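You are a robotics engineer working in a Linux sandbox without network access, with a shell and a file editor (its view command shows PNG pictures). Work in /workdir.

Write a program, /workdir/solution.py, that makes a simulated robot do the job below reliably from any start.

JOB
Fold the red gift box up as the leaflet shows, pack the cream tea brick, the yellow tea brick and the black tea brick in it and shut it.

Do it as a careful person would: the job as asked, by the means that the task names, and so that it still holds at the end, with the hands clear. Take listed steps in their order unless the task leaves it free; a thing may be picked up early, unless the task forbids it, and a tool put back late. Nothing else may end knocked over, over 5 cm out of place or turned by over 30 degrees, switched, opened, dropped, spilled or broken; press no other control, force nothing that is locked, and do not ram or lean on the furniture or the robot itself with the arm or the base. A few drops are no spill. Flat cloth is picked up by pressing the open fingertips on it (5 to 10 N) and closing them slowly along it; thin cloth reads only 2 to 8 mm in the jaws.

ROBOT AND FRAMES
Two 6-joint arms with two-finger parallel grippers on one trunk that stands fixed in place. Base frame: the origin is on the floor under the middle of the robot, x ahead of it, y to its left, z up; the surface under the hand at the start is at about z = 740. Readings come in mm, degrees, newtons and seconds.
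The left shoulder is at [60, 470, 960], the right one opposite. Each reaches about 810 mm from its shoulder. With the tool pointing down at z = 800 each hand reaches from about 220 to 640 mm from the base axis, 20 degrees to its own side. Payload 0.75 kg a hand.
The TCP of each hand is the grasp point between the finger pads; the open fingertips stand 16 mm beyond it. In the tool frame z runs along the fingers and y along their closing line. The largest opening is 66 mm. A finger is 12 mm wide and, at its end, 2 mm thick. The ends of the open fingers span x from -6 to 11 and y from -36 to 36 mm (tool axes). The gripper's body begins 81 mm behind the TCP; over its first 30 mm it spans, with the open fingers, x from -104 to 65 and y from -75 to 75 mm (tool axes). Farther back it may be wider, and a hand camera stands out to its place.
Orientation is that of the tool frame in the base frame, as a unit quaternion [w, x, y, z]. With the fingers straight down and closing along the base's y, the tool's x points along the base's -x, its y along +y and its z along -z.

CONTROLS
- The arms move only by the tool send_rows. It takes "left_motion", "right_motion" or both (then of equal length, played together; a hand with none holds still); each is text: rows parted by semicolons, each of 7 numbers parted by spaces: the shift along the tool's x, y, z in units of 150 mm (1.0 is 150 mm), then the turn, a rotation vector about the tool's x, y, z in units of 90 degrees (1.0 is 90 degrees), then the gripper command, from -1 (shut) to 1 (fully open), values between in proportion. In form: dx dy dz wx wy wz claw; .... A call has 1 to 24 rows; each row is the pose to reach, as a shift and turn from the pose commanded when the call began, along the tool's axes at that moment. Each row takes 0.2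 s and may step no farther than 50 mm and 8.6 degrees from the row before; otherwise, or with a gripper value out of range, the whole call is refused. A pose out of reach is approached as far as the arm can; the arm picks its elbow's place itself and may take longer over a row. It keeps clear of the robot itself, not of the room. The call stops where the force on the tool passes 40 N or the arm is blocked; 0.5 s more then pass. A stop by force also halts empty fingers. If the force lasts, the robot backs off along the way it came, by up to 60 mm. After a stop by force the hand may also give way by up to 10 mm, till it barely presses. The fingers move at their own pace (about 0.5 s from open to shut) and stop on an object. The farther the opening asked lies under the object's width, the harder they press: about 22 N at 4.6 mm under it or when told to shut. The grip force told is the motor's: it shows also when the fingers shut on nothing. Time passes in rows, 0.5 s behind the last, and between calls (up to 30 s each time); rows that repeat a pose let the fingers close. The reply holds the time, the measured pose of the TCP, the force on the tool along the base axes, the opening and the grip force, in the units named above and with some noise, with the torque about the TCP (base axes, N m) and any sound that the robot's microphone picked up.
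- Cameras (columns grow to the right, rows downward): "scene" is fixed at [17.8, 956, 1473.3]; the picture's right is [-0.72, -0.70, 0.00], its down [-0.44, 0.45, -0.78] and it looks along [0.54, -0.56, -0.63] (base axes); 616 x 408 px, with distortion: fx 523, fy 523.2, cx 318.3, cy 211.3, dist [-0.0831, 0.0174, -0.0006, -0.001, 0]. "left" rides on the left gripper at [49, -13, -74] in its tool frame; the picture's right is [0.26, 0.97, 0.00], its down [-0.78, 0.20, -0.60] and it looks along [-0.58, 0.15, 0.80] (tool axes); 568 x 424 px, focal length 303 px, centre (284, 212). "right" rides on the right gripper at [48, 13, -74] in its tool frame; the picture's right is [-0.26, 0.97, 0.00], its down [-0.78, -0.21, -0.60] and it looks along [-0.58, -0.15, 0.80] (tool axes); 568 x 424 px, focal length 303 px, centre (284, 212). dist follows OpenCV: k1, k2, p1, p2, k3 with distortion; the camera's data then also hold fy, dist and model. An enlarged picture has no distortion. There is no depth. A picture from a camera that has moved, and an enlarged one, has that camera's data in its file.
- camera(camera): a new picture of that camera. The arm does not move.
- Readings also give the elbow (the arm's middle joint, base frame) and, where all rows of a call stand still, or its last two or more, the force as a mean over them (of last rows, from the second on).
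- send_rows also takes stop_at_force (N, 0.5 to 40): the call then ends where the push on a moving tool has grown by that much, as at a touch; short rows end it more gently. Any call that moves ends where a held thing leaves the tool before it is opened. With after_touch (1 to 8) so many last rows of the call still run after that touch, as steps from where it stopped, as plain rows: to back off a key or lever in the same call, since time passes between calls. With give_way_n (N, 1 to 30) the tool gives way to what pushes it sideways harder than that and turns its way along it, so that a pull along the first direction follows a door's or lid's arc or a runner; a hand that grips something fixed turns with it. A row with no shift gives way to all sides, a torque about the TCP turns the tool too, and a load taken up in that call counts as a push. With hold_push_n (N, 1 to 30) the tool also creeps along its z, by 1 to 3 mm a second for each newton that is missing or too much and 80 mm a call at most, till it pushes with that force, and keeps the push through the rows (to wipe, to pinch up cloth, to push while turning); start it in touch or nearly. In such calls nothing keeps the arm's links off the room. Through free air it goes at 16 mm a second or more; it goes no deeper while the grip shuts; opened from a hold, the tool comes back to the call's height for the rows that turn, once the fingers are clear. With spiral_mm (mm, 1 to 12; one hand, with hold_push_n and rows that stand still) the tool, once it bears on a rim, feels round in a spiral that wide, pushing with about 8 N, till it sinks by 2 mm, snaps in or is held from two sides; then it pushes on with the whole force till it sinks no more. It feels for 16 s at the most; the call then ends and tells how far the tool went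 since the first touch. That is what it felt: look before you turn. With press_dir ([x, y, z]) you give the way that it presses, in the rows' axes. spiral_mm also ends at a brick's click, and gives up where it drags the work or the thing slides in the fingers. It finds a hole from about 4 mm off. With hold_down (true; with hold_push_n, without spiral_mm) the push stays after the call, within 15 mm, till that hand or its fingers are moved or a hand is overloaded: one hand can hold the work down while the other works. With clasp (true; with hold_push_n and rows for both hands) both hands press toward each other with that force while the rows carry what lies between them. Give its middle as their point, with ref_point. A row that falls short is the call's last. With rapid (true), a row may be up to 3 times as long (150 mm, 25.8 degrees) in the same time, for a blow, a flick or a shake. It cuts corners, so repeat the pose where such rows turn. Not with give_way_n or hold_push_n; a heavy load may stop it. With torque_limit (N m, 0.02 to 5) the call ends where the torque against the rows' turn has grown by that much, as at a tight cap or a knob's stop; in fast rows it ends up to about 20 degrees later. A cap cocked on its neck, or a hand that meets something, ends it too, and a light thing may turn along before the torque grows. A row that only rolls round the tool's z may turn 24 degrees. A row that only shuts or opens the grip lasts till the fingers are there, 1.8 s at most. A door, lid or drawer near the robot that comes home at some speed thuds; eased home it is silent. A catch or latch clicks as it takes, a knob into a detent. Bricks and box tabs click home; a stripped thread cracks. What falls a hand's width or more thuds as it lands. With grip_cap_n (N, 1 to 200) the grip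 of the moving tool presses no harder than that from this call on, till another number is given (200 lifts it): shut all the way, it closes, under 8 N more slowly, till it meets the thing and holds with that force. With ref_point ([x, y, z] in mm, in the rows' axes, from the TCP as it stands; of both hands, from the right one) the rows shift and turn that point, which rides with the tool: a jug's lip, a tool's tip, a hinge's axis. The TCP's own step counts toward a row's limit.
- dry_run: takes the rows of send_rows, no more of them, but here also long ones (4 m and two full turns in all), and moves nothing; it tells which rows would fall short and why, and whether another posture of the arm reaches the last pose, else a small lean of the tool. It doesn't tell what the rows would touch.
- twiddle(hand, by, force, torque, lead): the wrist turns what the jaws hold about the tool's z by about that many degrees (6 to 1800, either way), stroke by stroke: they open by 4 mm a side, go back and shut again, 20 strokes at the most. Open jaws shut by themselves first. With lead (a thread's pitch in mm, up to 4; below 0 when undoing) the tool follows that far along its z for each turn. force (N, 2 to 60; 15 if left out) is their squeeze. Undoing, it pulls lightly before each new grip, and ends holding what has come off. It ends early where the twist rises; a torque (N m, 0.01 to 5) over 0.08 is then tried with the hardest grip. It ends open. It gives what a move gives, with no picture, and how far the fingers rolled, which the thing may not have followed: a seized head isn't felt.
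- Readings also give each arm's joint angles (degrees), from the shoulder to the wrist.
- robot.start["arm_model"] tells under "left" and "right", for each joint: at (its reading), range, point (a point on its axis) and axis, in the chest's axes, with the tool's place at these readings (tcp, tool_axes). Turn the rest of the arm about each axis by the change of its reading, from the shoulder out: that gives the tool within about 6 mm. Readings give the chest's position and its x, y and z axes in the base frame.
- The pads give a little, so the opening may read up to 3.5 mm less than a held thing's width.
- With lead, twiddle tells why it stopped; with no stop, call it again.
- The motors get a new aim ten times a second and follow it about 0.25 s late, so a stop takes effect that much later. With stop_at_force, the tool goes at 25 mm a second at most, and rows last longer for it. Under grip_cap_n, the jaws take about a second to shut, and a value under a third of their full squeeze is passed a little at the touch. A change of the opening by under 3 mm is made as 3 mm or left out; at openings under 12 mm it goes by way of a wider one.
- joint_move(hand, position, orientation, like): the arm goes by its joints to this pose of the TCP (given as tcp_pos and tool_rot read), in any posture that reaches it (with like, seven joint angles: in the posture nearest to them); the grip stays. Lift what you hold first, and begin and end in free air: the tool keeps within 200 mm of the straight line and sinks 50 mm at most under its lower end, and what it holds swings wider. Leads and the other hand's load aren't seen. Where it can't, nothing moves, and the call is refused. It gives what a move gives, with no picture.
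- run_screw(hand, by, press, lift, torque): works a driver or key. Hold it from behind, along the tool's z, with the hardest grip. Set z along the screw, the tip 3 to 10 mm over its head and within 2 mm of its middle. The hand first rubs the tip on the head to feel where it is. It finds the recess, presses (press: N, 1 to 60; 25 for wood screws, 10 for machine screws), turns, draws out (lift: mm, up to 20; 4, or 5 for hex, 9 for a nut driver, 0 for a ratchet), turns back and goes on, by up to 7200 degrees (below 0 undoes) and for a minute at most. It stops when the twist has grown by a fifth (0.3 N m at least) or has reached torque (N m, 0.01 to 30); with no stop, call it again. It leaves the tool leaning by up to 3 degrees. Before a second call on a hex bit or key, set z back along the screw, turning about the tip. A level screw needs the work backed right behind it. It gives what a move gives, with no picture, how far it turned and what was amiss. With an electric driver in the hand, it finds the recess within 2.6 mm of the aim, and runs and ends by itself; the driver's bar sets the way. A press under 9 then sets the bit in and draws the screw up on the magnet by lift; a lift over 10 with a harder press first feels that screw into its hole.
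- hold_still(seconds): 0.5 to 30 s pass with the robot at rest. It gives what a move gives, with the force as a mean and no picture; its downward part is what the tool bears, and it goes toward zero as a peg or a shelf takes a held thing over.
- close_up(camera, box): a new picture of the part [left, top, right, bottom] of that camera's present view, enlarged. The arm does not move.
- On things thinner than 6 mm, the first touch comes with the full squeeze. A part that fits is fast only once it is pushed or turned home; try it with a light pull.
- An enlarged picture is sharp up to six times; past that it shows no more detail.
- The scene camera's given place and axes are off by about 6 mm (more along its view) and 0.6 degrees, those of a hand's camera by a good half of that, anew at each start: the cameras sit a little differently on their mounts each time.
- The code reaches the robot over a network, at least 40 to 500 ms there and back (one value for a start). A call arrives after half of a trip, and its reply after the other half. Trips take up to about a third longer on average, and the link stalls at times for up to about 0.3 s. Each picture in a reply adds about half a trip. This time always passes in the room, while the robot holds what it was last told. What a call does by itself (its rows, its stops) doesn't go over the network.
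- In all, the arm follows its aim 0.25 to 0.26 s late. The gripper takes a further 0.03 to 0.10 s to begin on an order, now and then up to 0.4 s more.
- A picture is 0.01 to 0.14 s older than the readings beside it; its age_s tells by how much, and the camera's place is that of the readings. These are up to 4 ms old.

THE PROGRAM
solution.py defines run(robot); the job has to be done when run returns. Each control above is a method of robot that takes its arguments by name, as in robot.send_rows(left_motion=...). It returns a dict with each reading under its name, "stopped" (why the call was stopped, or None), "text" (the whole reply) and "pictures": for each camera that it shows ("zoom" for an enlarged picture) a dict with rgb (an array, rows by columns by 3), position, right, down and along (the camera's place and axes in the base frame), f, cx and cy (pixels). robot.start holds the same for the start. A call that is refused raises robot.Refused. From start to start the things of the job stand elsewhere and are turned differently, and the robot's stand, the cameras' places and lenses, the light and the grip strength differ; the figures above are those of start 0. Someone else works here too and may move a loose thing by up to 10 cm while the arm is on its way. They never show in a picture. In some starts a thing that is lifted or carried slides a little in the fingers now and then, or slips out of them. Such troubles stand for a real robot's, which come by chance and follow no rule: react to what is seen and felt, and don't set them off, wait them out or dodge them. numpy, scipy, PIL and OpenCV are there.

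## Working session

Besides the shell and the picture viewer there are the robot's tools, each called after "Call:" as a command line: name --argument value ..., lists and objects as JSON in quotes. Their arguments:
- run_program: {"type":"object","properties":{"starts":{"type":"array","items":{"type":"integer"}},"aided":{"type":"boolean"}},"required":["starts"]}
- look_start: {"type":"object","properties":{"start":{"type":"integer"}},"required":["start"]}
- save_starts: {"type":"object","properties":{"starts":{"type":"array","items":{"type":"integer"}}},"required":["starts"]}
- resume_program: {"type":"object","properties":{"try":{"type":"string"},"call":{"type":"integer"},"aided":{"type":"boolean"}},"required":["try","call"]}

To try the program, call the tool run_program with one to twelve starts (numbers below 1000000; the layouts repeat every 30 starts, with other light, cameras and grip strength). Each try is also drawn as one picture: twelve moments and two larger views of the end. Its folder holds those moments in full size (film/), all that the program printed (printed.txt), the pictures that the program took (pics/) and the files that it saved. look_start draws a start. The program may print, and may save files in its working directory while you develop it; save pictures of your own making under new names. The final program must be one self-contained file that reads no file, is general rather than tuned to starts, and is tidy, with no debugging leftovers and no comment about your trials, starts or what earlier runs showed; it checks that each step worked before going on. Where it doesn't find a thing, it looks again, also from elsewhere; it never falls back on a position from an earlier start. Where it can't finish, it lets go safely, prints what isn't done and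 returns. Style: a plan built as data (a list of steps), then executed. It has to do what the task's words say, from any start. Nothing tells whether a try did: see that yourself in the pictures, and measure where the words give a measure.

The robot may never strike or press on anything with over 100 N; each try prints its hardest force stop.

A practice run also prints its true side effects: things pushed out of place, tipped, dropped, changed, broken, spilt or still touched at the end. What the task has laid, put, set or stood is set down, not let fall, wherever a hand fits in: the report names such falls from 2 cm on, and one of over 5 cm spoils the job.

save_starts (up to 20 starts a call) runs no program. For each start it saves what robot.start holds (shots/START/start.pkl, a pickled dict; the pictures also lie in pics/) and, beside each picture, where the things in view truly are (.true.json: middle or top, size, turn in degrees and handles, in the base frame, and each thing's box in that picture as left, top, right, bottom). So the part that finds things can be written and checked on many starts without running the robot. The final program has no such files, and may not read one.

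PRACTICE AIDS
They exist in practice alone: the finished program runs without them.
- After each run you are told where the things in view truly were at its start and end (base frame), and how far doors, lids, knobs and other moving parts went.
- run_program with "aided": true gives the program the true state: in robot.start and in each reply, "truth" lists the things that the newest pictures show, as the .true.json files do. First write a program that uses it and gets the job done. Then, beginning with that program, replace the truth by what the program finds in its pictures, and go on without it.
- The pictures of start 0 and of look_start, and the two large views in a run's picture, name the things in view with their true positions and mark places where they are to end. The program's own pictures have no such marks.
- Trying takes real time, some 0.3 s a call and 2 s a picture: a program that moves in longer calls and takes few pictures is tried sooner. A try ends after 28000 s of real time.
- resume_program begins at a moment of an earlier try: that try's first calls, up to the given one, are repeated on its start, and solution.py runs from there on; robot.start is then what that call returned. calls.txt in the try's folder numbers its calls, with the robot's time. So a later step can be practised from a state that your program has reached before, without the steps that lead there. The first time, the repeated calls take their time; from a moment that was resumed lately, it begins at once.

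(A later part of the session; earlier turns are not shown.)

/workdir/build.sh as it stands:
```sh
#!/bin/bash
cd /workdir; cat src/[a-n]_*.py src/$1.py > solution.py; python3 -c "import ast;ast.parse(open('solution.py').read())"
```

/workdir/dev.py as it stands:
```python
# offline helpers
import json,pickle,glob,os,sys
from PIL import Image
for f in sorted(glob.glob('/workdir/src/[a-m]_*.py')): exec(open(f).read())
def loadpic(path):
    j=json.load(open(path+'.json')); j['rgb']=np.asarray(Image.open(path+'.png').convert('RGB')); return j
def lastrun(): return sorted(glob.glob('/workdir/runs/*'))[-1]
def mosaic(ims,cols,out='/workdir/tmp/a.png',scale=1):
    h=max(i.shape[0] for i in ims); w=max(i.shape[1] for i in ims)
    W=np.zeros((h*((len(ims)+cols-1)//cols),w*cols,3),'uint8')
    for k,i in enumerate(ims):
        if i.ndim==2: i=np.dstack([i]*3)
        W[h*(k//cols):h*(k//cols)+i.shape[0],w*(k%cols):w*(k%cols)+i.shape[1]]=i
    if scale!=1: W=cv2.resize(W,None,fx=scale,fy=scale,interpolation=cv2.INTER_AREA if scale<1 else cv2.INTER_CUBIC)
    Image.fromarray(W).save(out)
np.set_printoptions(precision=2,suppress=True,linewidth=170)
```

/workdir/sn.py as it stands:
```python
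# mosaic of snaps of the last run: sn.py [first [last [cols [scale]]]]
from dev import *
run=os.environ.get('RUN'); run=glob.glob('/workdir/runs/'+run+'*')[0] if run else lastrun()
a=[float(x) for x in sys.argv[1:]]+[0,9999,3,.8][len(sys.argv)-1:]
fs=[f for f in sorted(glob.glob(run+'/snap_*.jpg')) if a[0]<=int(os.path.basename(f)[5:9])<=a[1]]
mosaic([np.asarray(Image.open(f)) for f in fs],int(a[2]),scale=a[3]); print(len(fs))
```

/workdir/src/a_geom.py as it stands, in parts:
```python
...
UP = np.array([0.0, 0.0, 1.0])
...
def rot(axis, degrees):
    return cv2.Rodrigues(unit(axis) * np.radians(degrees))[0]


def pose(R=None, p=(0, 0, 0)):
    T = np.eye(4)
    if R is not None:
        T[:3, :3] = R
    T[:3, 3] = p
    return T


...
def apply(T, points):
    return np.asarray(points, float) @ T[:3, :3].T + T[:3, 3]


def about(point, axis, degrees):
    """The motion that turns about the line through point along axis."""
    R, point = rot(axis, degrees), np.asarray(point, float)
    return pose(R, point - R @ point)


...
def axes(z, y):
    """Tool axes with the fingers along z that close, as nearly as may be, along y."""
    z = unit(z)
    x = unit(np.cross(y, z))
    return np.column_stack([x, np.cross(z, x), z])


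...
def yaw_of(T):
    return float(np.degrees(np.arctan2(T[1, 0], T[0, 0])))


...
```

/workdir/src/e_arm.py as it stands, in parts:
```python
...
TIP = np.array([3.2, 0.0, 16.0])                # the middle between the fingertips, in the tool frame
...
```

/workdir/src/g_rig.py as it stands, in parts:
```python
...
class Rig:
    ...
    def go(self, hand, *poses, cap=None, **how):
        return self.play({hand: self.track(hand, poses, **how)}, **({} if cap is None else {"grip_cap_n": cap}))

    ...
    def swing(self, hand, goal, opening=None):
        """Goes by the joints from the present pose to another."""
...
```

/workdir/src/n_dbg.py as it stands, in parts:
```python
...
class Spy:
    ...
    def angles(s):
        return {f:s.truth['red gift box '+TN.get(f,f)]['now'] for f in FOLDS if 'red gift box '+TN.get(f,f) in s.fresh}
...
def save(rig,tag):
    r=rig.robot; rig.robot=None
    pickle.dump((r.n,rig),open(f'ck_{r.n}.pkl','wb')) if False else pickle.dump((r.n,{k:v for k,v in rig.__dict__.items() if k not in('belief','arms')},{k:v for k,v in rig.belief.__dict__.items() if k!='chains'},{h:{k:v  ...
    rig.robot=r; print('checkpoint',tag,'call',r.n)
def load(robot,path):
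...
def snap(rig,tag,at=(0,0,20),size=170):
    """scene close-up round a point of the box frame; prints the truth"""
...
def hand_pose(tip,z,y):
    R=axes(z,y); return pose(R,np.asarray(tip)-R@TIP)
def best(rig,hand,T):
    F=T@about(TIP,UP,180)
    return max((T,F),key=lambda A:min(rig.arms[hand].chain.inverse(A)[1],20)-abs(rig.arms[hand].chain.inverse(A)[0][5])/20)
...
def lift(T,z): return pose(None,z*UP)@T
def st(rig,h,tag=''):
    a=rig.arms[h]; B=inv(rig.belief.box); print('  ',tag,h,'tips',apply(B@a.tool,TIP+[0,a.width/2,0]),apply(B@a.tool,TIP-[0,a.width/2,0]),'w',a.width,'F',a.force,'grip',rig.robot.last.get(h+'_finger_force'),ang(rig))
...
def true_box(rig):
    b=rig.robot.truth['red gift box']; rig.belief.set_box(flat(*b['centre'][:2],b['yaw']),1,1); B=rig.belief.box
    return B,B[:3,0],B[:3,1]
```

Call:
resume_program --try "010_start12" --call 37 --aided true

```text
start 12: the program ran to its end; ended at 186 s after 71 calls; force stops 0; side effects: none; picture: runs/017_start12/film.png
truly, at the start (base frame, mm): red gift box middle [406.0, 112.0, 741.0], turned 31.0 degrees; tea brick middle [551.0, -61.0, 749.0], turned 58.0 degrees; red gift box inside top [405.0, 113.0, 743.0], turned 31.0 degrees; tea brick middle [279.0, -153.0, 749.0], turned 10.0 degrees; tea brick middle [368.0, -188.0, 749.0], turned 105.0 degrees; red gift box back wall middle [363.0, 185.0, 741.0], turned to -0.0 degrees (shut 90.0, open 0.0); red gift box left back ear middle [257.0, 121.0, 741.0], turned to 0.0 degrees (shut 90.0, open 0.0); red gift box left side middle [299.0, 49.0, 741.0], turned to 0.0 degrees (shut 90.0, open 0.0); red gift box lid middle [323.0, 253.0, 741.0], turned to -0.0 degrees (shut 90.0, open 0.0); red gift box left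 lid wing middle [224.0, 197.0, 741.0], turned to 0.0 degrees (shut 90.0, open 0.0); red gift box left front ear middle [343.0, -26.0, 741.0], turned to -0.0 degrees (shut 90.0, open 0.0); red gift box front wall middle [449.0, 39.0, 741.0], turned to -0.0 degrees (shut 90.0, open 0.0); red gift box lid flap middle [285.0, 317.0, 741.0], turned to 0.0 degrees (shut 90.0, open 0.0); red gift box right back ear middle [470.0, 247.0, 741.0], turned to 0.0 degrees (shut 90.0, open 0.0); red gift box right lid wing middle [419.0, 313.0, 741.0], turned to 0.0 degrees (shut 90.0, open 0.0); red gift box wall top middle [462.0, 17.0, 741.0], turned to -0.0 degrees (shut 90.0, open 0.0)
truly, at the end (base frame, mm): red gift box middle [336.0, 74.0, 742.0], turned 31.0 degrees; tea brick middle [551.0, -61.0, 749.0], turned 58.0 degrees; red gift box inside top [335.0, 75.0, 743.0], turned 31.0 degrees; tea brick middle [279.0, -153.0, 749.0], turned 10.0 degrees; tea brick middle [368.0, -188.0, 749.0], turned 105.0 degrees; red gift box right side middle [442.0, 136.0, 750.0], turned to 20.8 degrees (shut 90.0, open 0.0); red gift box right back ear middle [399.0, 208.0, 749.0], turned to 0.0 degrees (shut 90.0, open 0.0); red gift box right front ear middle [486.0, 61.0, 750.0], turned to -0.0 degrees (shut 90.0, open 0.0); red gift box back wall middle [294.0, 146.0, 742.0], turned to -0.0 degrees (shut 90.0, open 0.0); red gift box front wall middle [379.0, 1.0, 742.0], turned to 0.1 degrees (shut 90.0, open 0.0); red gift box wall top middle [392.0, -21.0, 742.0], turned to -0.0 degrees (shut 90.0, open 0.0); red gift box right lid wing middle [350.0, 274.0, 742.0], turned to 0.0 degrees (shut 90.0, open 0.0); red gift box inner wall middle [405.0, -43.0, 742.0], turned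 to -0.0 degrees (shut 90.0, open 0.0); red gift box lid middle [253.0, 214.0, 741.0], turned to 0.0 degrees (shut 90.0, open 0.0); red gift box left side middle [229.0, 11.0, 742.0], turned to 0.1 degrees (shut 90.0, open 0.0); red gift box left back ear middle [187.0, 83.0, 742.0], turned to 0.0 degrees (shut 90.0, open 0.0)
truly, parts that move: red gift box back wall turns from 90 (shut) to 0 (open) degrees: -0 at the start, -0 to -0 on the way, -0 at the end; red gift box left back ear turns from 90 (shut) to 0 (open) degrees: 0 at the start, 0 to 0 on the way, 0 at the end; red gift box left side turns from 90 (shut) to 0 (open) degrees: 0 at the start, 0 to 0.1 on the way, 0.1 at the end; red gift box lid turns from 90 (shut) to 0 (open) degrees: -0 at the start, -0 to -0 on the way, 0 at the end; red gift box left lid wing turns from 90 (shut) to 0 (open) degrees: 0 at the start, 0 to 0 on the way, 0 at the end; red gift box left front ear turns from 90 (shut) to 0 (open) degrees: -0 at the start, -0 to -0 on the way, -0 at the end; red gift box front wall turns from 90 (shut) to 0 (open) degrees: -0 at the start, -0 to 0.1 on the way, 0.1 at the end; red gift box lid flap turns from 90 (shut) to 0 (open) degrees: 0 at the start, 0 to 0 on the way, 0 at the end
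.4] [88.6  2.4  0.7] w 59.7 F [-1.1  1.6 21.5] grip 6.0 | t0 rs=7.5
   15 left tips [145.3   2.2  13.1] [88.7  2.5  1.2] w 57.9 F [10.7 -5.3 10.9] grip 8.4 | t0 rs=28.0
   30 left tips [121.1   4.7  15.3] [94.4  4.8  2.2] w 29.7 F [ 3.7 -2.4  2.9] grip 0.0 | t0 rs=15.6
[55 91s] rocked box [405, 112, 741] 31 tilt 0 rs=15
rest 15.6
[58 94s] pre box [399, 108, 742] 31 tilt 0 rs=15
   closed left tips [145.2   2.1  -2.6] [87.9  2.2  0.6] w 57.3 F [-4.7  1.7 19. ] grip 4.7 | t0 rs=15.5
   15 left tips [136.1   2.5  11. ] [90.9  2.7  1.5] w 46.2 F [ 2.8 -1.9  0.9] grip 0.9 | t0 rs=30.9
   30 left tips [128.9   2.4  20.3] [92.4  2.3  2. ] w 40.8 F [10.  -7.1  1.7] grip 9.1 | t0 rs=44.0
[65 109s] rocked box [391, 103, 741] 31 tilt 0 rs=44
rest 17.0
[68 112s] pre box [385, 100, 742] 31 tilt 0 rs=17
   closed left tips [145.4   1.7  -2.3] [87.9  2.   0.9] w 57.6 F [-5.1  2.  19.5] grip 9.2 | t0 rs=16.9
   15 left tips [141.6   1.7  12.6] [87.9  1.8  1.3] w 54.9 F [ 9.9 -6.   7.7] grip 6.4 | t0 rs=38.1
   30 left tips [127.5   3.5  20.6] [91.8  3.7  2.8] w 39.9 F [ 4.6 -2.4  5.1] grip 8.1 | t0 rs=44.5
[75 127s] rocked box [376, 95, 741] 31 tilt 0 rs=44
rest 18.6
[78 130s] pre box [372, 93, 742] 31 tilt 0 rs=18
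   closed left tips [144.3   1.6  -2.1] [87.4  1.9  1. ] w 57.0 F [ 1.4 -1.  20.4] grip 8.7 | t0 rs=18.6
   15 left tips [135.3   2.5  10.7] [93.   2.6  1.7] w 43.2 F [ 1.3  0.6 -0.5] grip 0.2 | t0 rs=29.9
   30 left tips [128.2   2.4  20.7] [92.7  2.6  3.1] w 39.6 F [ 2.8 -0.8  7.7] grip 5.8 | t0 rs=44.7
[85 145s] rocked box [364, 88, 741] 31 tilt 0 rs=44
rest 19.4
[88 148s] pre box [359, 87, 742] 31 tilt 0 rs=19
   closed left tips [144.5   2.4  -2.1] [88.5  2.7  1. ] w 56.1 F [-3.1  2.7 20.6] grip 9.0 | t0 rs=19.4
   15 left tips [140.8   2.5  12.3] [88.3  2.6  1.4] w 53.7 F [ 7.4 -5.1  7.6] grip 4.9 | t0 rs=40.5
   30 left tips [129.1   3.4  20.7] [92.7  3.3  2.4] w 40.8 F [ 2.6 -2.3 17.5] grip 6.0 | t0 rs=44.2
[95 164s] rocked box [352, 82, 741] 31 tilt 0 rs=44
rest 20.2
[98 167s] pre box [348, 80, 742] 31 tilt 0 rs=20
   closed left tips [144.5   0.8  -1.8] [88.8  1.3  1.2] w 55.8 F [ 1.5 -0.3 20.8] grip 8.7 | t0 rs=20.2
   15 left tips [133.5   1.8  10.6] [92.4  1.9  2. ] w 42.0 F [ 2.7 -1.5  1.5] grip 0.3 | t0 rs=29.5
   30 left tips [128.4   2.2  21. ] [92.8  2.1  3. ] w 39.9 F [ 0.6 -0.6 18.5] grip 9.2 | t0 rs=44.8
[105 182s] rocked box [340, 75, 741] 31 tilt 0 rs=44
rest 20.8
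[108 186s] end box [336, 74, 742] 31 tilt 0 rs=20
checkpoint side call 108
```

```bash
cd /workdir && cat $(ls -d runs/* | tail -1)/printed.txt | head -22;  python3 sn.py 0 9999 4 0.55
```

```text
[38 55s] pre box [406, 112, 741] 31 tilt 0 
   closed left tips [147.3   0.6  -2.7] [86.5  1.2  0.5] w 60.9 F [ 3.1  0.4 22.8] grip 7.1 | t0 
   15 left tips [145.2   0.9  13.1] [86.7  1.3  1.1] w 59.7 F [10.8 -6.5  9.6] grip 7.5 | t0 rs=19.7
   30 left tips [126.8   1.8  20.6] [89.2  1.8  2.1] w 42.0 F [ 3.2 -3.1  2.1] grip 0.0 | t0 rs=7.5
[45 72s] rocked box [409, 114, 742] 31 tilt 0 rs=7
rest 7.5
[48 75s] pre box [405, 112, 742] 31 tilt 0 rs=7
   closed left tips [148.2   2.2  -2.4] [88.6  2.4  0.7] w 59.7 F [-1.1  1.6 21.5] grip 6.0 | t0 rs=7.5
   15 left tips [145.3   2.2  13.1] [88.7  2.5  1.2] w 57.9 F [10.7 -5.3 10.9] grip 8.4 | t0 rs=28.0
   30 left tips [121.1   4.7  15.3] [94.4  4.8  2.2] w 29.7 F [ 3.7 -2.4  2.9] grip 0.0 | t0 rs=15.6
[55 91s] rocked box [405, 112, 741] 31 tilt 0 rs=15
rest 15.6
[58 94s] pre box [399, 108, 742] 31 tilt 0 rs=15
   closed left tips [145.2   2.1  -2.6] [87.9  2.2  0.6] w 57.3 F [-4.7  1.7 19. ] grip 4.7 | t0 rs=15.5
   15 left tips [136.1   2.5  11. ] [90.9  2.7  1.5] w 46.2 F [ 2.8 -1.9  0.9] grip 0.9 | t0 rs=30.9
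   30 left tips [128.9   2.4  20.3] [92.4  2.3  2. ] w 40.8 F [10.  -7.1  1.7] grip 9.1 | t0 rs=44.0
[65 109s] rocked box [391, 103, 741] 31 tilt 0 rs=44
rest 17.0
[68 112s] pre box [385, 100, 742] 31 tilt 0 rs=17
   closed left tips [145.4   1.7  -2.3] [87.9  2.   0.9] w 57.6 F [-5.1  2.  19.5] grip 9.2 | t0 rs=16.9
   15 left tips [141.6   1.7  12.6] [87.9  1.8  1.3] w 54.9 F [ 9.9 -6.   7.7] grip 6.4 | t0 rs=38.1
   30 left tips [127.5   3.5  20.6] [91.8  3.7  2.8] w 39.9 F [ 4.6 -2.4  5.1] grip 8.1 | t0 rs=44.5
15
```

```bash
cd /workdir && cat > src/x_2.py <<'E'
def run(robot):
    rig=load(robot,'017_start12/ck_108.pkl'); be=rig.belief; h='left'; arm=rig.arms[h]
    snap(rig,'pre',(110,0,20),110); B,u,v=true_box(rig)
    def A(): return rig.robot.angles()['right side']
    R=rot(v,40)@axes(-UP,u)
    def at(uu,z): return best(rig,h,pose(R,apply(B,(uu,0,z))-R@(TIP+[0,33,0])))
    rig.swing(h,at(170,60),opening=66)
    H=best(rig,'right',hand_pose(apply(B,(10,0,2)),-UP+.35*u+.3*v,u))
    rig.swing('right',lift(H,50),opening=0); rig.go('right',lift(H,4)); rig.go('right',H,H,push=[-8*UP,-16*UP]); st(rig,'right')
    rig.go(h,at(160,3)); rig.go(h,at(134,3)); st(rig,h)
    def arc(a,r=34): a=np.radians(a); return at(101.5+r*np.cos(a)+1.5*np.sin(a),max(1.5+r*np.sin(a)-1.5*np.cos(a),1))
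    now=10
    for top in (60,90,110,130,150,170):
        rig.go(h,*[arc(a) for a in np.arange(now,top+1,10)],speed=8); a1=A(); st(rig,h,top); snap(rig,top,(110,0,20),110)
        now=top-70 if top>70 else 10
        rig.go(h,*[arc(a) for a in np.arange(top,now-1,-10)],speed=10); a2=A(); rig.robot.hold_still(seconds=3); print('top',a1,'rest',a2,A())
    rig.go(h,at(170,60))
    snap(rig,'end',(110,0,20),110); save(rig,'side')
E
./build.sh x_2
```

```text
(no output)
```

Call:
resume_program --try "017_start12" --call 108 --aided true

```text
start 12: the program ran to its end; ended at 252 s after 34 calls; force stops 0; side effects: brick box is still touched; picture: runs/018_start12/film.png
truly, at the start (base frame, mm): red gift box middle [406.0, 112.0, 741.0], turned 31.0 degrees; tea brick middle [551.0, -61.0, 749.0], turned 58.0 degrees; red gift box inside top [405.0, 113.0, 743.0], turned 31.0 degrees; tea brick middle [279.0, -153.0, 749.0], turned 10.0 degrees; tea brick middle [368.0, -188.0, 749.0], turned 105.0 degrees; red gift box back wall middle [363.0, 185.0, 741.0], turned to -0.0 degrees (shut 90.0, open 0.0); red gift box left back ear middle [257.0, 121.0, 741.0], turned to 0.0 degrees (shut 90.0, open 0.0); red gift box left side middle [299.0, 49.0, 741.0], turned to 0.0 degrees (shut 90.0, open 0.0); red gift box lid middle [323.0, 253.0, 741.0], turned to -0.0 degrees (shut 90.0, open 0.0); red gift box left lid wing middle [224.0, 197.0, 741.0], turned to 0.0 degrees (shut 90.0, open 0.0); red gift box left front ear middle [343.0, -26.0, 741.0], turned to -0.0 degrees (shut 90.0, open 0.0); red gift box front wall middle [449.0, 39.0, 741.0], turned to -0.0 degrees (shut 90.0, open 0.0); red gift box lid flap middle [285.0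, 317.0, 741.0], turned to 0.0 degrees (shut 90.0, open 0.0); red gift box right back ear middle [470.0, 247.0, 741.0], turned to 0.0 degrees (shut 90.0, open 0.0); red gift box right lid wing middle [419.0, 313.0, 741.0], turned to 0.0 degrees (shut 90.0, open 0.0); red gift box wall top middle [462.0, 17.0, 741.0], turned to -0.0 degrees (shut 90.0, open 0.0)
truly, at the end (base frame, mm): red gift box middle [335.0, 77.0, 741.0], turned 31.0 degrees; tea brick middle [551.0, -61.0, 749.0], turned 58.0 degrees; red gift box inside top [334.0, 78.0, 743.0], turned 31.0 degrees; tea brick middle [279.0, -153.0, 749.0], turned 10.0 degrees; tea brick middle [368.0, -188.0, 749.0], turned 105.0 degrees; red gift box back wall middle [291.0, 149.0, 741.0], turned to 0.0 degrees (shut 90.0, open 0.0); red gift box right side middle [428.0, 133.0, 763.0], turned to 71.1 degrees (shut 90.0, open 0.0); red gift box right back ear middle [385.0, 205.0, 763.0], turned to -1.2 degrees (shut 90.0, open 0.0); red gift box left side middle [229.0, 12.0, 742.0], turned to 0.1 degrees (shut 90.0, open 0.0); red gift box left back ear middle [185.0, 84.0, 742.0], turned to 0.0 degrees (shut 90.0, open 0.0); red gift box lid middle [250.0, 216.0, 741.0], turned to -0.0 degrees (shut 90.0, open 0.0); red gift box left front ear middle [274.0, -62.0, 742.0], turned to 0.0 degrees (shut 90.0, open 0.0); red gift box right lid wing middle [346.0, 277.0, 742.0], turned to 0.0 degrees (shut 90.0, open 0.0); red gift box left lid wing middle [152.0, 160.0, 742.0], turned to 0.1 degrees (shut 90.0, open 0.0); red gift box lid flap middle [212.0, 280.0, 742.0], turned to 0.0 degrees (shut 90.0, open 0.0); leaflet middle [700.0, 476.0, 873.0], turned -91.0 degrees
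truly, parts that move: red gift box back wall turns from 90 (shut) to 0 (open) degrees: -0 at the start, -0 to -0 on the way, 0 at the end; red gift box left back ear turns from 90 (shut) to 0 (open) degrees: 0 at the start, 0 to 0 on the way, 0 at the end; red gift box left side turns from 90 (shut) to 0 (open) degrees: 0 at the start, 0 to 0.1 on the way, 0.1 at the end; red gift box lid turns from 90 (shut) to 0 (open) degrees: -0 at the start, -0 to -0 on the way, -0 at the end; red gift box left lid wing turns from 90 (shut) to 0 (open) degrees: 0 at the start, 0 to 0.1 on the way, 0.1 at the end; red gift box left front ear turns from 90 (shut) to 0 (open) degrees: -0 at the start, -0 to -0 on the way, 0 at the end; red gift box front wall turns from 90 (shut) to 0 (open) degrees: -0 at the start, -0 to 0.1 on the way, 0.1 at the end; red gift box lid flap turns from 90 (shut) to 0 (open) degrees: 0 at the start, 0 to 0 on the way, 0 at the end
[109 186s] pre box [336, 74, 742] 31 tilt 0 rs=20
    right tips [9.3 2.9 3.8] [9.3 2.9 3.8] w 0.0 F [ -7.6 -15.9  20.5] grip 24.8 | t0 rs=20.8
    left tips [134.5  -0.3   2.8] [83.9  0.1 45.2] w 66.0 F [17.7 -8.9 -6.1] grip 0.1 | t0 rs=20.8
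   60 left tips [123.6   1.8  24.9] [72.7  1.9 67. ] w 66.0 F [20.2 -9.  -9.4] grip 0.1 | t0 rs=52.2
[118 202s] 60 box [337, 75, 741] 31 tilt 0 rs=52
top 52.2 rest 24.7 24.7
   90 left tips [109.4   2.7  32.8] [58.4  3.  74.7] w 66.0 F [19.6 -6.8 -7.2] grip 0.2 | t0 rs=79.8
[122 210s] 90 box [337, 75, 741] 31 tilt 0 rs=79
top 79.8 rest 39.0 39.0
   110 left tips [98.6  0.8 34.4] [47.5  1.  76.2] w 66.0 F [17.6 -6.1 -4.8] grip 0.1 | t0 rs=98.1
[126 219s] 110 box [337, 75, 741] 31 tilt 0 rs=98
top 98.1 rest 48.9 48.9
   130 left tips [94.8  0.7 33.6] [43.8  0.5 75.1] w 65.7 F [19.6 -1.6 -1.8] grip 0.0 | t0 rs=105.2
[130 227s] 130 box [337, 75, 741] 31 tilt 0 rs=105
top 105.2 rest 62.6 61.9
   150 left tips [91.4  0.6 25.7] [40.9 -0.1 66.8] w 65.1 F [11.9  4.8  8.5] grip 0.1 | t0 rs=116.1
[134 236s] 150 box [337, 75, 741] 31 tilt 0 rs=116
top 116.1 rest 80.5 79.5
   170 left tips [86.5 -0.2 17. ] [36.  -1.4 58.2] w 65.1 F [15.   2.1 11.1] grip 0.1 | t0 rs=136.7 rfe=-3.0 rbe=-3.0
[138 244s] 170 box [337, 76, 741] 31 tilt 0 rs=136 rfe=-3 rbe=-3
top 136.7 rest 96.9 96.0
[142 252s] end box [335, 77, 741] 31 tilt 0 rs=71 rfe=-1 rbe=-1
checkpoint side call 142
```

```bash
cd /workdir && python3 sn.py 0 9999 4 0.55
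```

```text
8
```

View /workdir/tmp/a.png

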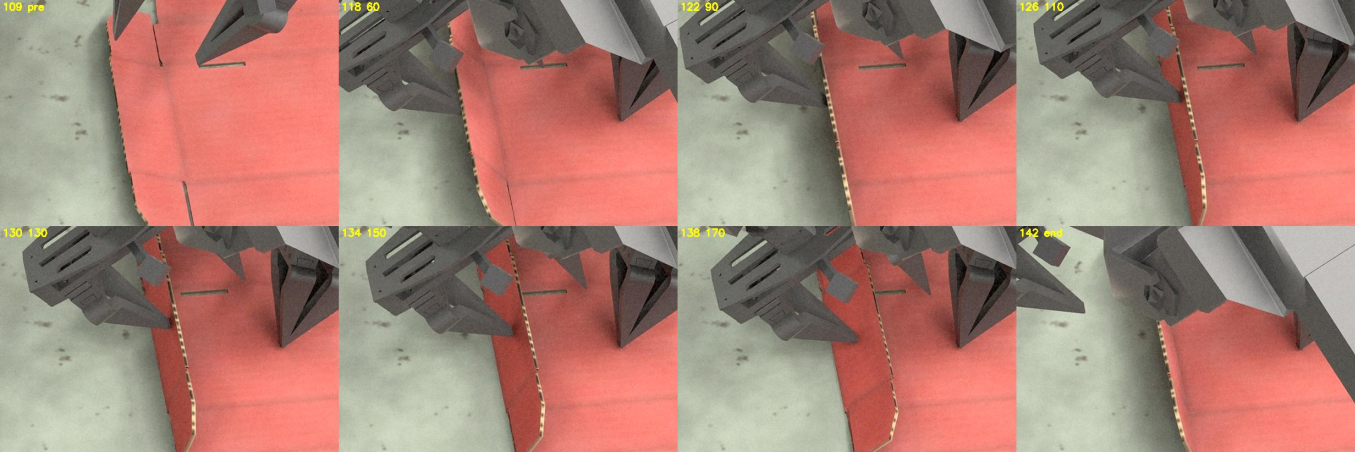

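```bash
cd /workdir && cat > src/x_2.py <<'E'
def run(robot):
    rig=load(robot,'018_start12/ck_142.pkl'); be=rig.belief; h='left'; arm=rig.arms[h]
    snap(rig,'pre',(110,0,20),110); B,u,v=true_box(rig)
    def A(): return rig.robot.angles()['right side']
    R=rot(v,40)@axes(-UP,u)
    def at(uu,z): return best(rig,h,pose(R,apply(B,(uu,0,z))-R@(TIP+[0,33,0])))
    def arc(a,r=36): a=np.radians(a); return at(101.5+r*np.cos(a)+1.5*np.sin(a),max(1.5+r*np.sin(a)-1.5*np.cos(a),1))
    def nrm(a): a=np.radians(a); return -u*np.sin(a)+UP*np.cos(a)
    rig.go(h,at(150,30))
    for top,f,wait in ((120,8,0),(120,8,10),(120,8,60),(140,12,0),(160,14,0),(175,18,0),(175,18,20)):
        s=np.arange(50,top+1,5)
        rig.go(h,*[arc(a) for a in s],push=[nrm(a)*f*max(a-70,0)/(top-70) for a in s],speed=8); a1=A(); st(rig,h,top)
        w=wait
        while w>0: rig.robot.hold_still(seconds=min(w,30)); w-=30
        a3=A()
        rig.go(h,*[arc(a) for a in np.arange(top,39,-10)],speed=12); a2=A(); print('wait',wait,'top',a1,a3,'rest',a2)
    rig.go(h,at(170,60)); rig.robot.hold_still(seconds=30); print(A())
    snap(rig,'end',(110,0,20),110); save(rig,'side')
E
./build.sh x_2
```

```text
(no output)
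```

Call:
resume_program --try "018_start12" --call 142 --aided true

```text
start 12: the program ran to its end; ended at 432 s after 26 calls; force stops 0; side effects: brick box is still touched; picture: runs/019_start12/film.png
truly, at the start (base frame, mm): red gift box middle [406.0, 112.0, 741.0], turned 31.0 degrees; tea brick middle [551.0, -61.0, 749.0], turned 58.0 degrees; red gift box inside top [405.0, 113.0, 743.0], turned 31.0 degrees; tea brick middle [279.0, -153.0, 749.0], turned 10.0 degrees; tea brick middle [368.0, -188.0, 749.0], turned 105.0 degrees; red gift box back wall middle [363.0, 185.0, 741.0], turned to -0.0 degrees (shut 90.0, open 0.0); red gift box left back ear middle [257.0, 121.0, 741.0], turned to 0.0 degrees (shut 90.0, open 0.0); red gift box left side middle [299.0, 49.0, 741.0], turned to 0.0 degrees (shut 90.0, open 0.0); red gift box lid middle [323.0, 253.0, 741.0], turned to -0.0 degrees (shut 90.0, open 0.0); red gift box left lid wing middle [224.0, 197.0, 741.0], turned to 0.0 degrees (shut 90.0, open 0.0); red gift box left front ear middle [343.0, -26.0, 741.0], turned to -0.0 degrees (shut 90.0, open 0.0); red gift box front wall middle [449.0, 39.0, 741.0], turned to -0.0 degrees (shut 90.0, open 0.0); red gift box lid flap middle [285.0, 317.0, 741.0], turned to 0.0 degrees (shut 90.0, open 0.0); red gift box right back ear middle [470.0, 247.0, 741.0], turned to 0.0 degrees (shut 90.0, open 0.0); red gift box right lid wing middle [419.0, 313.0, 741.0], turned to 0.0 degrees (shut 90.0, open 0.0); red gift box wall top middle [462.0, 17.0, 741.0], turned to -0.0 degrees (shut 90.0, open 0.0)
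truly, at the end (base frame, mm): red gift box middle [333.0, 78.0, 741.0], turned 31.0 degrees; tea brick middle [551.0, -61.0, 749.0], turned 58.0 degrees; red gift box inside top [332.0, 79.0, 743.0], turned 31.0 degrees; tea brick middle [279.0, -153.0, 749.0], turned 10.0 degrees; tea brick middle [368.0, -188.0, 749.0], turned 105.0 degrees; red gift box back wall middle [289.0, 150.0, 741.0], turned to 0.0 degrees (shut 90.0, open 0.0); red gift box right side middle [417.0, 129.0, 764.0], turned to 95.9 degrees (shut 90.0, open 0.0); red gift box front wall middle [376.0, 6.0, 742.0], turned to 0.0 degrees (shut 90.0, open 0.0); red gift box right back ear middle [393.0, 204.0, 766.0], turned to -44.4 degrees (shut 90.0, open 0.0); red gift box right front ear middle [475.0, 72.0, 766.0], turned to -44.3 degrees (shut 90.0, open 0.0); red gift box wall top middle [390.0, -17.0, 742.0], turned to -0.0 degrees (shut 90.0, open 0.0); red gift box left side middle [227.0, 13.0, 742.0], turned to 0.1 degrees (shut 90.0, open 0.0); red gift box inner wall middle [403.0, -38.0, 742.0], turned to -0.0 degrees (shut 90.0, open 0.0); red gift box left back ear middle [183.0, 85.0, 742.0], turned to 0.0 degrees (shut 90.0, open 0.0); red gift box lid middle [248.0, 217.0, 741.0], turned to -0.0 degrees (shut 90.0, open 0.0); red gift box left front ear middle [272.0, -61.0, 742.0], turned to 0.0 degrees (shut 90.0, open 0.0)
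truly, parts that move: red gift box back wall turns from 90 (shut) to 0 (open) degrees: -0 at the start, -0 to -0 on the way, 0 at the end; red gift box left back ear turns from 90 (shut) to 0 (open) degrees: 0 at the start, 0 to 0 on the way, 0 at the end; red gift box left side turns from 90 (shut) to 0 (open) degrees: 0 at the start, 0 to 0.1 on the way, 0.1 at the end; red gift box lid turns from 90 (shut) to 0 (open) degrees: -0 at the start, -0 to -0 on the way, -0 at the end; red gift box left lid wing turns from 90 (shut) to 0 (open) degrees: 0 at the start, 0 to 0 on the way, 0 at the end; red gift box left front ear turns from 90 (shut) to 0 (open) degrees: -0 at the start, -0 to -0 on the way, 0 at the end; red gift box front wall turns from 90 (shut) to 0 (open) degrees: -0 at the start, -0 to 0.1 on the way, 0 at the end; red gift box lid flap turns from 90 (shut) to 0 (open) degrees: 0 at the start, 0 to 0 on the way, 0 at the end
[143 252s] pre box [335, 77, 741] 31 tilt 0 rs=71 rfe=-1 rbe=-1
   120 left tips [92.8  1.  35.2] [42.4  0.5 76.8] w 65.4 F [20.9 -3.6 -2. ] grip 0.0 | t0 rs=105.2 rfe=-1.2 rbe=-1.2
wait 0 top 105.2 105.2 rest 71.1
   120 left tips [92.5  1.4 34. ] [42.1  0.8 75.7] w 65.4 F [21.1 -4.4 -2.4] grip 0.0 | t0 rs=106.1 rfe=-1.2 rbe=-1.2
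wait 10 top 106.1 106.5 rest 71.1
   120 left tips [92.8  0.7 35.1] [42.2  0.2 77. ] w 65.7 F [18.6 -2.5 -1.3] grip 0.0 | t0 rs=104.9 rfe=-1.2 rbe=-1.2
wait 60 top 104.9 104.8 rest 71.1
   140 left tips [88.9  3.6 26.4] [38.7  2.4 67.8] w 65.1 F [13.3  5.7  8.6] grip 0.0 | t0 rs=116.7 rfe=-1.2 rbe=-1.2
wait 0 top 116.7 116.7 rest 71.1
   160 left tips [84.5  4.4 16.5] [34.8  2.8 57.6] w 64.5 F [14.5  7.4 17.2] grip 0.0 | t0 rs=137.5 rfe=-5.6 rbe=-5.5
wait 0 top 137.5 137.5 rest 75.2
   175 left tips [82.8  4.5 15.2] [33.9  2.7 55.5] w 63.3 F [ 5.2 12.9 27.8] grip 0.0 | t0 rs=143.3 rfe=-17.6 rbe=-17.6
wait 0 top 143.3 143.3 rest 80.1
   175 left tips [82.2  4.6 14.8] [33.5  2.8 55.1] w 63.3 F [ 6.5 11.2 26.8] grip 0.1 | t0 rs=145.0 rfe=-22.7 rbe=-22.7
wait 20 top 145.0 160.3 rest 95.9
95.9
[168 432s] end box [333, 78, 741] 31 tilt 0 rs=95 rfe=-44 rbe=-44
checkpoint side call 168
```

```bash
cd /workdir
cat > src/x_2.py <<'E'
def run(robot):
    rig=load(robot,'010_start12/ck_37.pkl'); be=rig.belief; B=be.box; h='left'; arm=rig.arms[h]
    for at,f,shift in (((0,0),14,(0,50)),((0,0),22,(0,-50))):
        snap(rig,'pre',(0,0,0),300); B,u,v=true_box(rig)
        c=apply(B,(*at,.5))
        T=best(rig,h,hand_pose(c,-UP,u))
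        rig.swing(h,lift(T,30),opening=0); rig.go(h,lift(T,6)); 
        rig.go(h,T,T,push=[-f/2*UP,-f*UP]); p0=arm.tip
        M=pose(None,(*shift,0))
        rig.go(h,M@T,push=-f*UP); st(rig,h); p1=arm.tip; B2,_,_=true_box(rig); rig.go(h,lift(M@T,30))
        print(at,f,'hand',p1-p0,'got',(apply(B2,(*at,.5))-c)[:2],yaw_of(B2)-yaw_of(B))
    # slot
    snap(rig,'pre',(0,0,0),300); B,u,v=true_box(rig)
    T=best(rig,h,hand_pose(apply(B,(56,-48,.5))+v*33,-UP,v)); T=about(apply(B,(56,-48,.5)),u,5)@T
    rig.swing(h,lift(T,30),opening=66); rig.go(h,lift(T,6)); rig.go(h,T,push=-6*UP); st(rig,h,'slot')
    for k in range(1,5): rig.go(h,pose(None,-3*k*v)@T,push=-6*UP); st(rig,h,rig.robot.truth['red gift box']['centre'])
    rig.go(h,lift(T,30))
    # ear
    snap(rig,'pre',(110,80,0),110); B,u,v=true_box(rig)
    c=apply(B,(124,80,-2))
    T=best(rig,h,hand_pose(c,-UP,u))
    rig.swing(h,lift(T,30),opening=54); rig.go(h,lift(T,8)); rig.go(h,T,push=-2*UP); st(rig,h,'ear')
    rig.go(h,T,T,T,T,T,T,opening=0,push=-3*UP,cap=10); st(rig,h,'closed'); snap(rig,'closed',(110,80,0),110)
    rig.go(h,T,push=-5*UP); st(rig,h,'down')
    M=about(c,UP,-30); rig.go(h,lift(T,2),M@lift(T,2)); st(rig,h); snap(rig,'turned',(110,80,0),110)
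    rig.go(h,lift(T,2)); snap(rig,'back',(110,80,0),110)
    piv=apply(B,(101.5,80,-1))
    for a in (10,20,30,40,50):
        rig.go(h,about(piv,v,-a)@T,push=-4*UP,cap=20,speed=10); st(rig,h,a)
    snap(rig,'rocked',(110,80,0),110)
E
./build.sh x_2
```

```text
(no output)
```

Call:
resume_program --try "010_start12" --call 37 --aided true

```text
start 12: the program ran to its end; ended at 101 s after 38 calls; force stops 0; side effects: none; picture: runs/020_start12/film.png
truly, at the start (base frame, mm): red gift box middle [406.0, 112.0, 741.0], turned 31.0 degrees; tea brick middle [551.0, -61.0, 749.0], turned 58.0 degrees; red gift box inside top [405.0, 113.0, 743.0], turned 31.0 degrees; tea brick middle [279.0, -153.0, 749.0], turned 10.0 degrees; tea brick middle [368.0, -188.0, 749.0], turned 105.0 degrees; red gift box back wall middle [363.0, 185.0, 741.0], turned to -0.0 degrees (shut 90.0, open 0.0); red gift box left back ear middle [257.0, 121.0, 741.0], turned to 0.0 degrees (shut 90.0, open 0.0); red gift box left side middle [299.0, 49.0, 741.0], turned to 0.0 degrees (shut 90.0, open 0.0); red gift box lid middle [323.0, 253.0, 741.0], turned to -0.0 degrees (shut 90.0, open 0.0); red gift box left lid wing middle [224.0, 197.0, 741.0], turned to 0.0 degrees (shut 90.0, open 0.0); red gift box left front ear middle [343.0, -26.0, 741.0], turned to -0.0 degrees (shut 90.0, open 0.0); red gift box front wall middle [449.0, 39.0, 741.0], turned to -0.0 degrees (shut 90.0, open 0.0); red gift box lid flap middle [285.0, 317.0, 741.0], turned to 0.0 degrees (shut 90.0, open 0.0); red gift box right back ear middle [470.0, 247.0, 741.0], turned to 0.0 degrees (shut 90.0, open 0.0); red gift box right lid wing middle [419.0, 313.0, 741.0],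 turned to 0.0 degrees (shut 90.0, open 0.0); red gift box wall top middle [462.0, 17.0, 741.0], turned to -0.0 degrees (shut 90.0, open 0.0)
truly, at the end (base frame, mm): red gift box middle [427.0, 108.0, 742.0], turned 31.0 degrees; tea brick middle [551.0, -61.0, 749.0], turned 58.0 degrees; tea brick middle [279.0, -153.0, 749.0], turned 10.0 degrees; tea brick middle [368.0, -188.0, 749.0], turned 105.0 degrees; red gift box right back ear middle [491.0, 243.0, 742.0], turned to -0.0 degrees (shut 90.0, open 0.0); red gift box right lid wing middle [440.0, 309.0, 742.0], turned to 0.0 degrees (shut 90.0, open 0.0); red gift box back wall middle [384.0, 180.0, 742.0], turned to -0.0 degrees (shut 90.0, open 0.0); red gift box right side middle [533.0, 171.0, 742.0], turned to 0.0 degrees (shut 90.0, open 0.0); red gift box lid middle [343.0, 248.0, 741.0], turned to 0.0 degrees (shut 90.0, open 0.0); red gift box lid flap middle [305.0, 313.0, 741.0], turned to 0.0 degrees (shut 90.0, open 0.0); red gift box right front ear middle [578.0, 97.0, 742.0], turned to 0.0 degrees (shut 90.0, open 0.0); red gift box front wall middle [470.0, 35.0, 742.0], turned to -0.0 degrees (shut 90.0, open 0.0); red gift box left back ear middle [277.0, 117.0, 742.0], turned to 0.1 degrees (shut 90.0, open 0.0); red gift box wall top middle [483.0, 13.0, 741.0], turned to 0.0 degrees (shut 90.0, open 0.0); red gift box left lid wing middle [244.0, 193.0, 742.0], turned to 0.0 degrees (shut 90.0, open 0.0); red gift box left side middle [320.0, 45.0, 742.0], turned to 0.0 degrees (shut 90.0, open 0.0)
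truly, parts that move: red gift box back wall turns from 90 (shut) to 0 (open) degrees: -0 at the start, -0 to -0 on the way, -0 at the end; red gift box left back ear turns from 90 (shut) to 0 (open) degrees: 0 at the start, 0 to 0.1 on the way, 0.1 at the end; red gift box left side turns from 90 (shut) to 0 (open) degrees: 0 at the start, 0 to 0 on the way, 0 at the end; red gift box lid turns from 90 (shut) to 0 (open) degrees: -0 at the start, -0 to -0 on the way, 0 at the end; red gift box left lid wing turns from 90 (shut) to 0 (open) degrees: 0 at the start, 0 to 0 on the way, 0 at the end; red gift box left front ear turns from 90 (shut) to 0 (open) degrees: -0 at the start, -0 to -0 on the way, 0 at the end; red gift box front wall turns from 90 (shut) to 0 (open) degrees: -0 at the start, -0 to -0 on the way, -0 at the end; red gift box lid flap turns from 90 (shut) to 0 (open) degrees: 0 at the start, 0 to 0 on the way, 0 at the end
[38 55s] pre box [406, 112, 741] 31 tilt 0 
    left tips [21.6 40.5  1.5] [21.6 40.5  1.5] w 0.0 F [  7.7 -11.2   3.7] grip 25.7 | t0 
(0, 0) 14 hand [-0.5 45.8 -0.2] got [-1. 40.] 1.0
[44 64s] pre box [405, 154, 742] 32 tilt 0 
    left tips [-15.6 -35.8   1.7] [-15.6 -35.8   1.7] w 0.0 F [-8.5 17.4 24.6] grip 25.5 | t0 
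(0, 0) 22 hand [  7.3 -39.7   0. ] got [  9. -39.] -1.0
[50 70s] pre box [412, 112, 742] 31 tilt 0 
   slot left tips [57.1 18.6  6.5] [ 57.  -45.9   0.7] w 64.8 F [ 0.8 -0.5 12.3] grip 0.0 | t0 
   [414.0, 110.0, 741.0] left tips [57.6 16.5  7.1] [ 57.4 -48.3   1. ] w 65.1 F [-13.4  11.1   8.6] grip 0.0 | t0 
   [415.0, 108.0, 741.0] left tips [57.8 13.3  7.1] [ 57.8 -51.5   1.1] w 65.1 F [-12.6  12.4   9.6] grip 0.1 | t0 
   [417.0, 106.0, 741.0] left tips [57.8 10.1  7.1] [ 57.8 -54.7   1. ] w 65.1 F [-12.7  12.5   8.8] grip 0.0 | t0 
   [419.0, 104.0, 741.0] left tips [58.1  7.5  7.1] [ 58.1 -57.4   1. ] w 65.1 F [-13.1  12.4  10. ] grip 0.1 | t0 
[59 80s] pre box [418, 104, 742] 31 tilt 0 
   ear left tips [150.4  80.3   0.7] [96.7 80.7  0.7] w 53.7 F [-0.5  0.9 11.6] grip 0.8 | t0 
   closed left tips [138.4  79.3   0.4] [103.   79.5   0.6] w 35.4 F [-1.4 -0.9 11.8] grip 2.0 | t0 
[64 87s] closed box [423, 105, 741] 31 tilt 0 
   down left tips [132.8  78.8   0.5] [108.5  79.    0.7] w 24.3 F [-4.2 -0.2 11.5] grip 1.1 | t0 
    left tips [123.2  80.    0.8] [123.2  80.    0.8] w 0.0 F [11.5 -5.4 -6.1] grip 7.3 | t0 
[67 91s] turned box [427, 108, 742] 31 tilt 0 
[69 94s] back box [427, 108, 742] 31 tilt 0 
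   10 left tips [123.9  80.7   0.8] [123.9  80.7   0.8] w 0.0 F [11.3 -5.6 -5. ] grip 7.1 | t0 
   20 left tips [121.3  82.    2.3] [121.3  82.    2.3] w 0.0 F [ 9.9 -7.3 -6.2] grip 7.5 | t0 
   30 left tips [120.   82.1   6.2] [120.   82.1   6.2] w 0.0 F [ 1.3 -1.   2.3] grip 7.2 | t0 
   40 left tips [118.   82.1   8.9] [118.   82.1   8.9] w 0.0 F [ 1.5 -0.5  3.1] grip 7.0 | t0 
   50 left tips [115.2  82.6  11.5] [115.2  82.6  11.5] w 0.0 F [ 1.7 -0.4  3.9] grip 7.1 | t0 
[75 101s] rocked box [427, 108, 742] 31 tilt 0
```

```bash
cd /workdir && cat $(ls -d runs/* | tail -1)/printed.txt | head -8;  python3 sn.py 60 9999 4 0.55
```

```text
[38 55s] pre box [406, 112, 741] 31 tilt 0 
    left tips [21.6 40.5  1.5] [21.6 40.5  1.5] w 0.0 F [  7.7 -11.2   3.7] grip 25.7 | t0 
(0, 0) 14 hand [-0.5 45.8 -0.2] got [-1. 40.] 1.0
[44 64s] pre box [405, 154, 742] 32 tilt 0 
    left tips [-15.6 -35.8   1.7] [-15.6 -35.8   1.7] w 0.0 F [-8.5 17.4 24.6] grip 25.5 | t0 
(0, 0) 22 hand [  7.3 -39.7   0. ] got [  9. -39.] -1.0
[50 70s] pre box [412, 112, 742] 31 tilt 0 
   slot left tips [57.1 18.6  6.5] [ 57.  -45.9   0.7] w 64.8 F [ 0.8 -0.5 12.3] grip 0.0 | t0 
4
```

```bash
cd /workdir && cat > src/x_2.py <<'E'
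def run(robot):
    rig=load(robot,'010_start12/ck_37.pkl'); be=rig.belief; B=be.box; h='left'; arm=rig.arms[h]
    snap(rig,'pre',(110,80,0),110); B,u,v=true_box(rig)
    inner=apply(B,(97,76,.5)); w=52
    T0=best(rig,h,hand_pose(inner+u*w/2,-UP,u)); T=about(inner,v,2.5)@T0
    rig.swing(h,lift(T,30),opening=w); rig.go(h,lift(T,6)); rig.go(h,T,push=-4*UP); st(rig,h,'ear')
    rig.go(h,T,T,T,T,T,T,opening=0,push=-4*UP,cap=10); st(rig,h,'closed'); snap(rig,'closed',(110,80,0),110)
    T=lift(T0,-2.5)
    rig.go(h,T,push=-5*UP); st(rig,h,'down'); c=apply(T,TIP)
    M=about(c,UP,-30); rig.go(h,lift(T,2),M@lift(T,2)); st(rig,h); snap(rig,'turned',(110,80,0),110)
    rig.go(h,lift(T,2)); snap(rig,'back',(110,80,0),110)
    piv=apply(B,(101.5,80,-1))
    for a in (10,20,30,40,50):
        rig.go(h,about(piv,v,-a)@T,push=-4*UP,cap=20,speed=10); st(rig,h,a)
        if arm.width<30: break
    snap(rig,'rocked',(110,80,0),110)
E
./build.sh x_2
```

```text
(no output)
```

Call:
resume_program --try "010_start12" --call 37 --aided true

```text
start 12: the program ran to its end; ended at 81 s after 17 calls; force stops 0; side effects: brick box right back ear is still touched; brick box back is still touched; picture: runs/021_start12/film.png
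truly, at the start (base frame, mm): red gift box middle [406.0, 112.0, 741.0], turned 31.0 degrees; tea brick middle [551.0, -61.0, 749.0], turned 58.0 degrees; red gift box inside top [405.0, 113.0, 743.0], turned 31.0 degrees; tea brick middle [279.0, -153.0, 749.0], turned 10.0 degrees; tea brick middle [368.0, -188.0, 749.0], turned 105.0 degrees; red gift box back wall middle [363.0, 185.0, 741.0], turned to -0.0 degrees (shut 90.0, open 0.0); red gift box left back ear middle [257.0, 121.0, 741.0], turned to 0.0 degrees (shut 90.0, open 0.0); red gift box left side middle [299.0, 49.0, 741.0], turned to 0.0 degrees (shut 90.0, open 0.0); red gift box lid middle [323.0, 253.0, 741.0], turned to -0.0 degrees (shut 90.0, open 0.0); red gift box left lid wing middle [224.0, 197.0, 741.0], turned to 0.0 degrees (shut 90.0, open 0.0); red gift box left front ear middle [343.0, -26.0, 741.0], turned to -0.0 degrees (shut 90.0, open 0.0); red gift box front wall middle [449.0, 39.0, 741.0], turned to -0.0 degrees (shut 90.0, open 0.0); red gift box lid flap middle [285.0, 317.0, 741.0], turned to 0.0 degrees (shut 90.0, open 0.0); red gift box right back ear middle [470.0, 247.0, 741.0], turned to 0.0 degrees (shut 90.0, open 0.0); red gift box right lid wing middle [419.0, 313.0, 741.0], turned to 0.0 degrees (shut 90.0, open 0.0); red gift box wall top middle [462.0, 17.0, 741.0], turned to -0.0 degrees (shut 90.0, open 0.0)
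truly, at the end (base frame, mm): red gift box middle [405.0, 108.0, 742.0], turned 31.0 degrees; tea brick middle [551.0, -61.0, 749.0], turned 58.0 degrees; red gift box inside top [404.0, 110.0, 743.0], turned 31.0 degrees; tea brick middle [279.0, -153.0, 749.0], turned 10.0 degrees; tea brick middle [368.0, -188.0, 749.0], turned 105.0 degrees; red gift box right back ear middle [462.0, 241.0, 758.0], turned to -2.6 degrees (shut 90.0, open 0.0); red gift box right side middle [505.0, 169.0, 758.0], turned to 48.1 degrees (shut 90.0, open 0.0); red gift box right lid wing middle [416.0, 309.0, 742.0], turned to 0.0 degrees (shut 90.0, open 0.0); red gift box back wall middle [361.0, 180.0, 742.0], turned to -0.3 degrees (shut 90.0, open 0.0); red gift box lid middle [320.0, 248.0, 741.0], turned to 0.2 degrees (shut 90.0, open 0.0); red gift box right front ear middle [550.0, 94.0, 758.0], turned to -0.0 degrees (shut 90.0, open 0.0); red gift box lid flap middle [282.0, 312.0, 742.0], turned to -0.0 degrees (shut 90.0, open 0.0); red gift box front wall middle [449.0, 36.0, 742.0], turned to 0.1 degrees (shut 90.0, open 0.0); red gift box wall top middle [462.0, 14.0, 742.0], turned to -0.0 degrees (shut 90.0, open 0.0); red gift box left back ear middle [256.0, 116.0, 742.0], turned to 0.0 degrees (shut 90.0, open 0.0); red gift box left lid wing middle [222.0, 191.0, 742.0], turned to 0.1 degrees (shut 90.0, open 0.0)
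truly, parts that move: red gift box back wall turns from 90 (shut) to 0 (open) degrees: -0 at the start, -0.3 to -0 on the way, -0.3 at the end; red gift box left back ear turns from 90 (shut) to 0 (open) degrees: 0 at the start, 0 to 0 on the way, 0 at the end; red gift box left side turns from 90 (shut) to 0 (open) degrees: 0 at the start, 0 to 0 on the way, 0 at the end; red gift box lid turns from 90 (shut) to 0 (open) degrees: -0 at the start, -0 to 0.2 on the way, 0.2 at the end; red gift box left lid wing turns from 90 (shut) to 0 (open) degrees: 0 at the start, 0 to 0.1 on the way, 0.1 at the end; red gift box left front ear turns from 90 (shut) to 0 (open) degrees: -0 at the start, -0 to -0 on the way, -0 at the end; red gift box front wall turns from 90 (shut) to 0 (open) degrees: -0 at the start, -0 to 0.1 on the way, 0.1 at the end; red gift box lid flap turns from 90 (shut) to 0 (open) degrees: 0 at the start, 0 to 0 on the way, -0 at the end
[38 55s] pre box [406, 112, 741] 31 tilt 0 
   ear left tips [148.1  78.3  -1.6] [96.3 78.2  0.7] w 51.9 F [-1.8  1.6 10.4] grip 0.3 | t0 
   closed left tips [145.9  77.9  -1.2] [103.6  77.9   0.7] w 42.3 F [-1.7  1.7 11.3] grip 10.3 | t0 rs=0.5
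[43 67s] closed box [406, 112, 742] 30 tilt 0 
   down left tips [143.1  76.1  -0. ] [104.1  76.4  -0.2] w 39.0 F [ 8.8 -3.3  0.3] grip 8.9 | t0 rs=1.1 rbe=1.3
    left tips [139.9  66.2   0.3] [106.2  85.8   0.1] w 39.0 F [ 9.5 -4.5 -3.9] grip 9.0 | t0 rs=1.0 rbe=1.4
[46 71s] turned box [344, 158, 742] 1 tilt 0 rs=1 rbe=1
[48 74s] back box [403, 110, 741] 30 tilt 0 rs=0 rbe=0
   10 left tips [142.5  76.5   5.8] [104.4  76.6  -0.8] w 38.7 F [ 9.4 -4.6 -2.4] grip 19.0 | t0 rs=10.1 rbe=-0.7
   20 left tips [140.8  76.5  11.9] [104.4  76.5  -1.1] w 38.7 F [10.2 -6.4 -3.8] grip 18.7 | t0 rs=18.6 rbe=-1.4
   30 left tips [136.8  76.7  18.8] [103.5  76.6  -0.3] w 38.4 F [1.6 0.1 6.8] grip 18.6 | t0 rs=28.3 rbe=-1.9
   40 left tips [133.2  76.4  25.2] [103.7  76.3   0.6] w 38.4 F [ 0.7 -0.8  8.2] grip 18.7 | t0 back=-0.2 rs=38.1 rbe=-2.4
   50 left tips [128.4  76.1  30.8] [103.6  76.    1.5] w 38.4 F [-0.8  2.1  8.9] grip 18.6 | t0 back=-0.3 lid=0.2 rs=48.0 rbe=-2.6
[54 81s] rocked box [405, 108, 742] 31 tilt 0 rs=48 rbe=-2
```

```bash
cd /workdir && python3 sn.py 0 9999 3 0.7
```

```text
5
```

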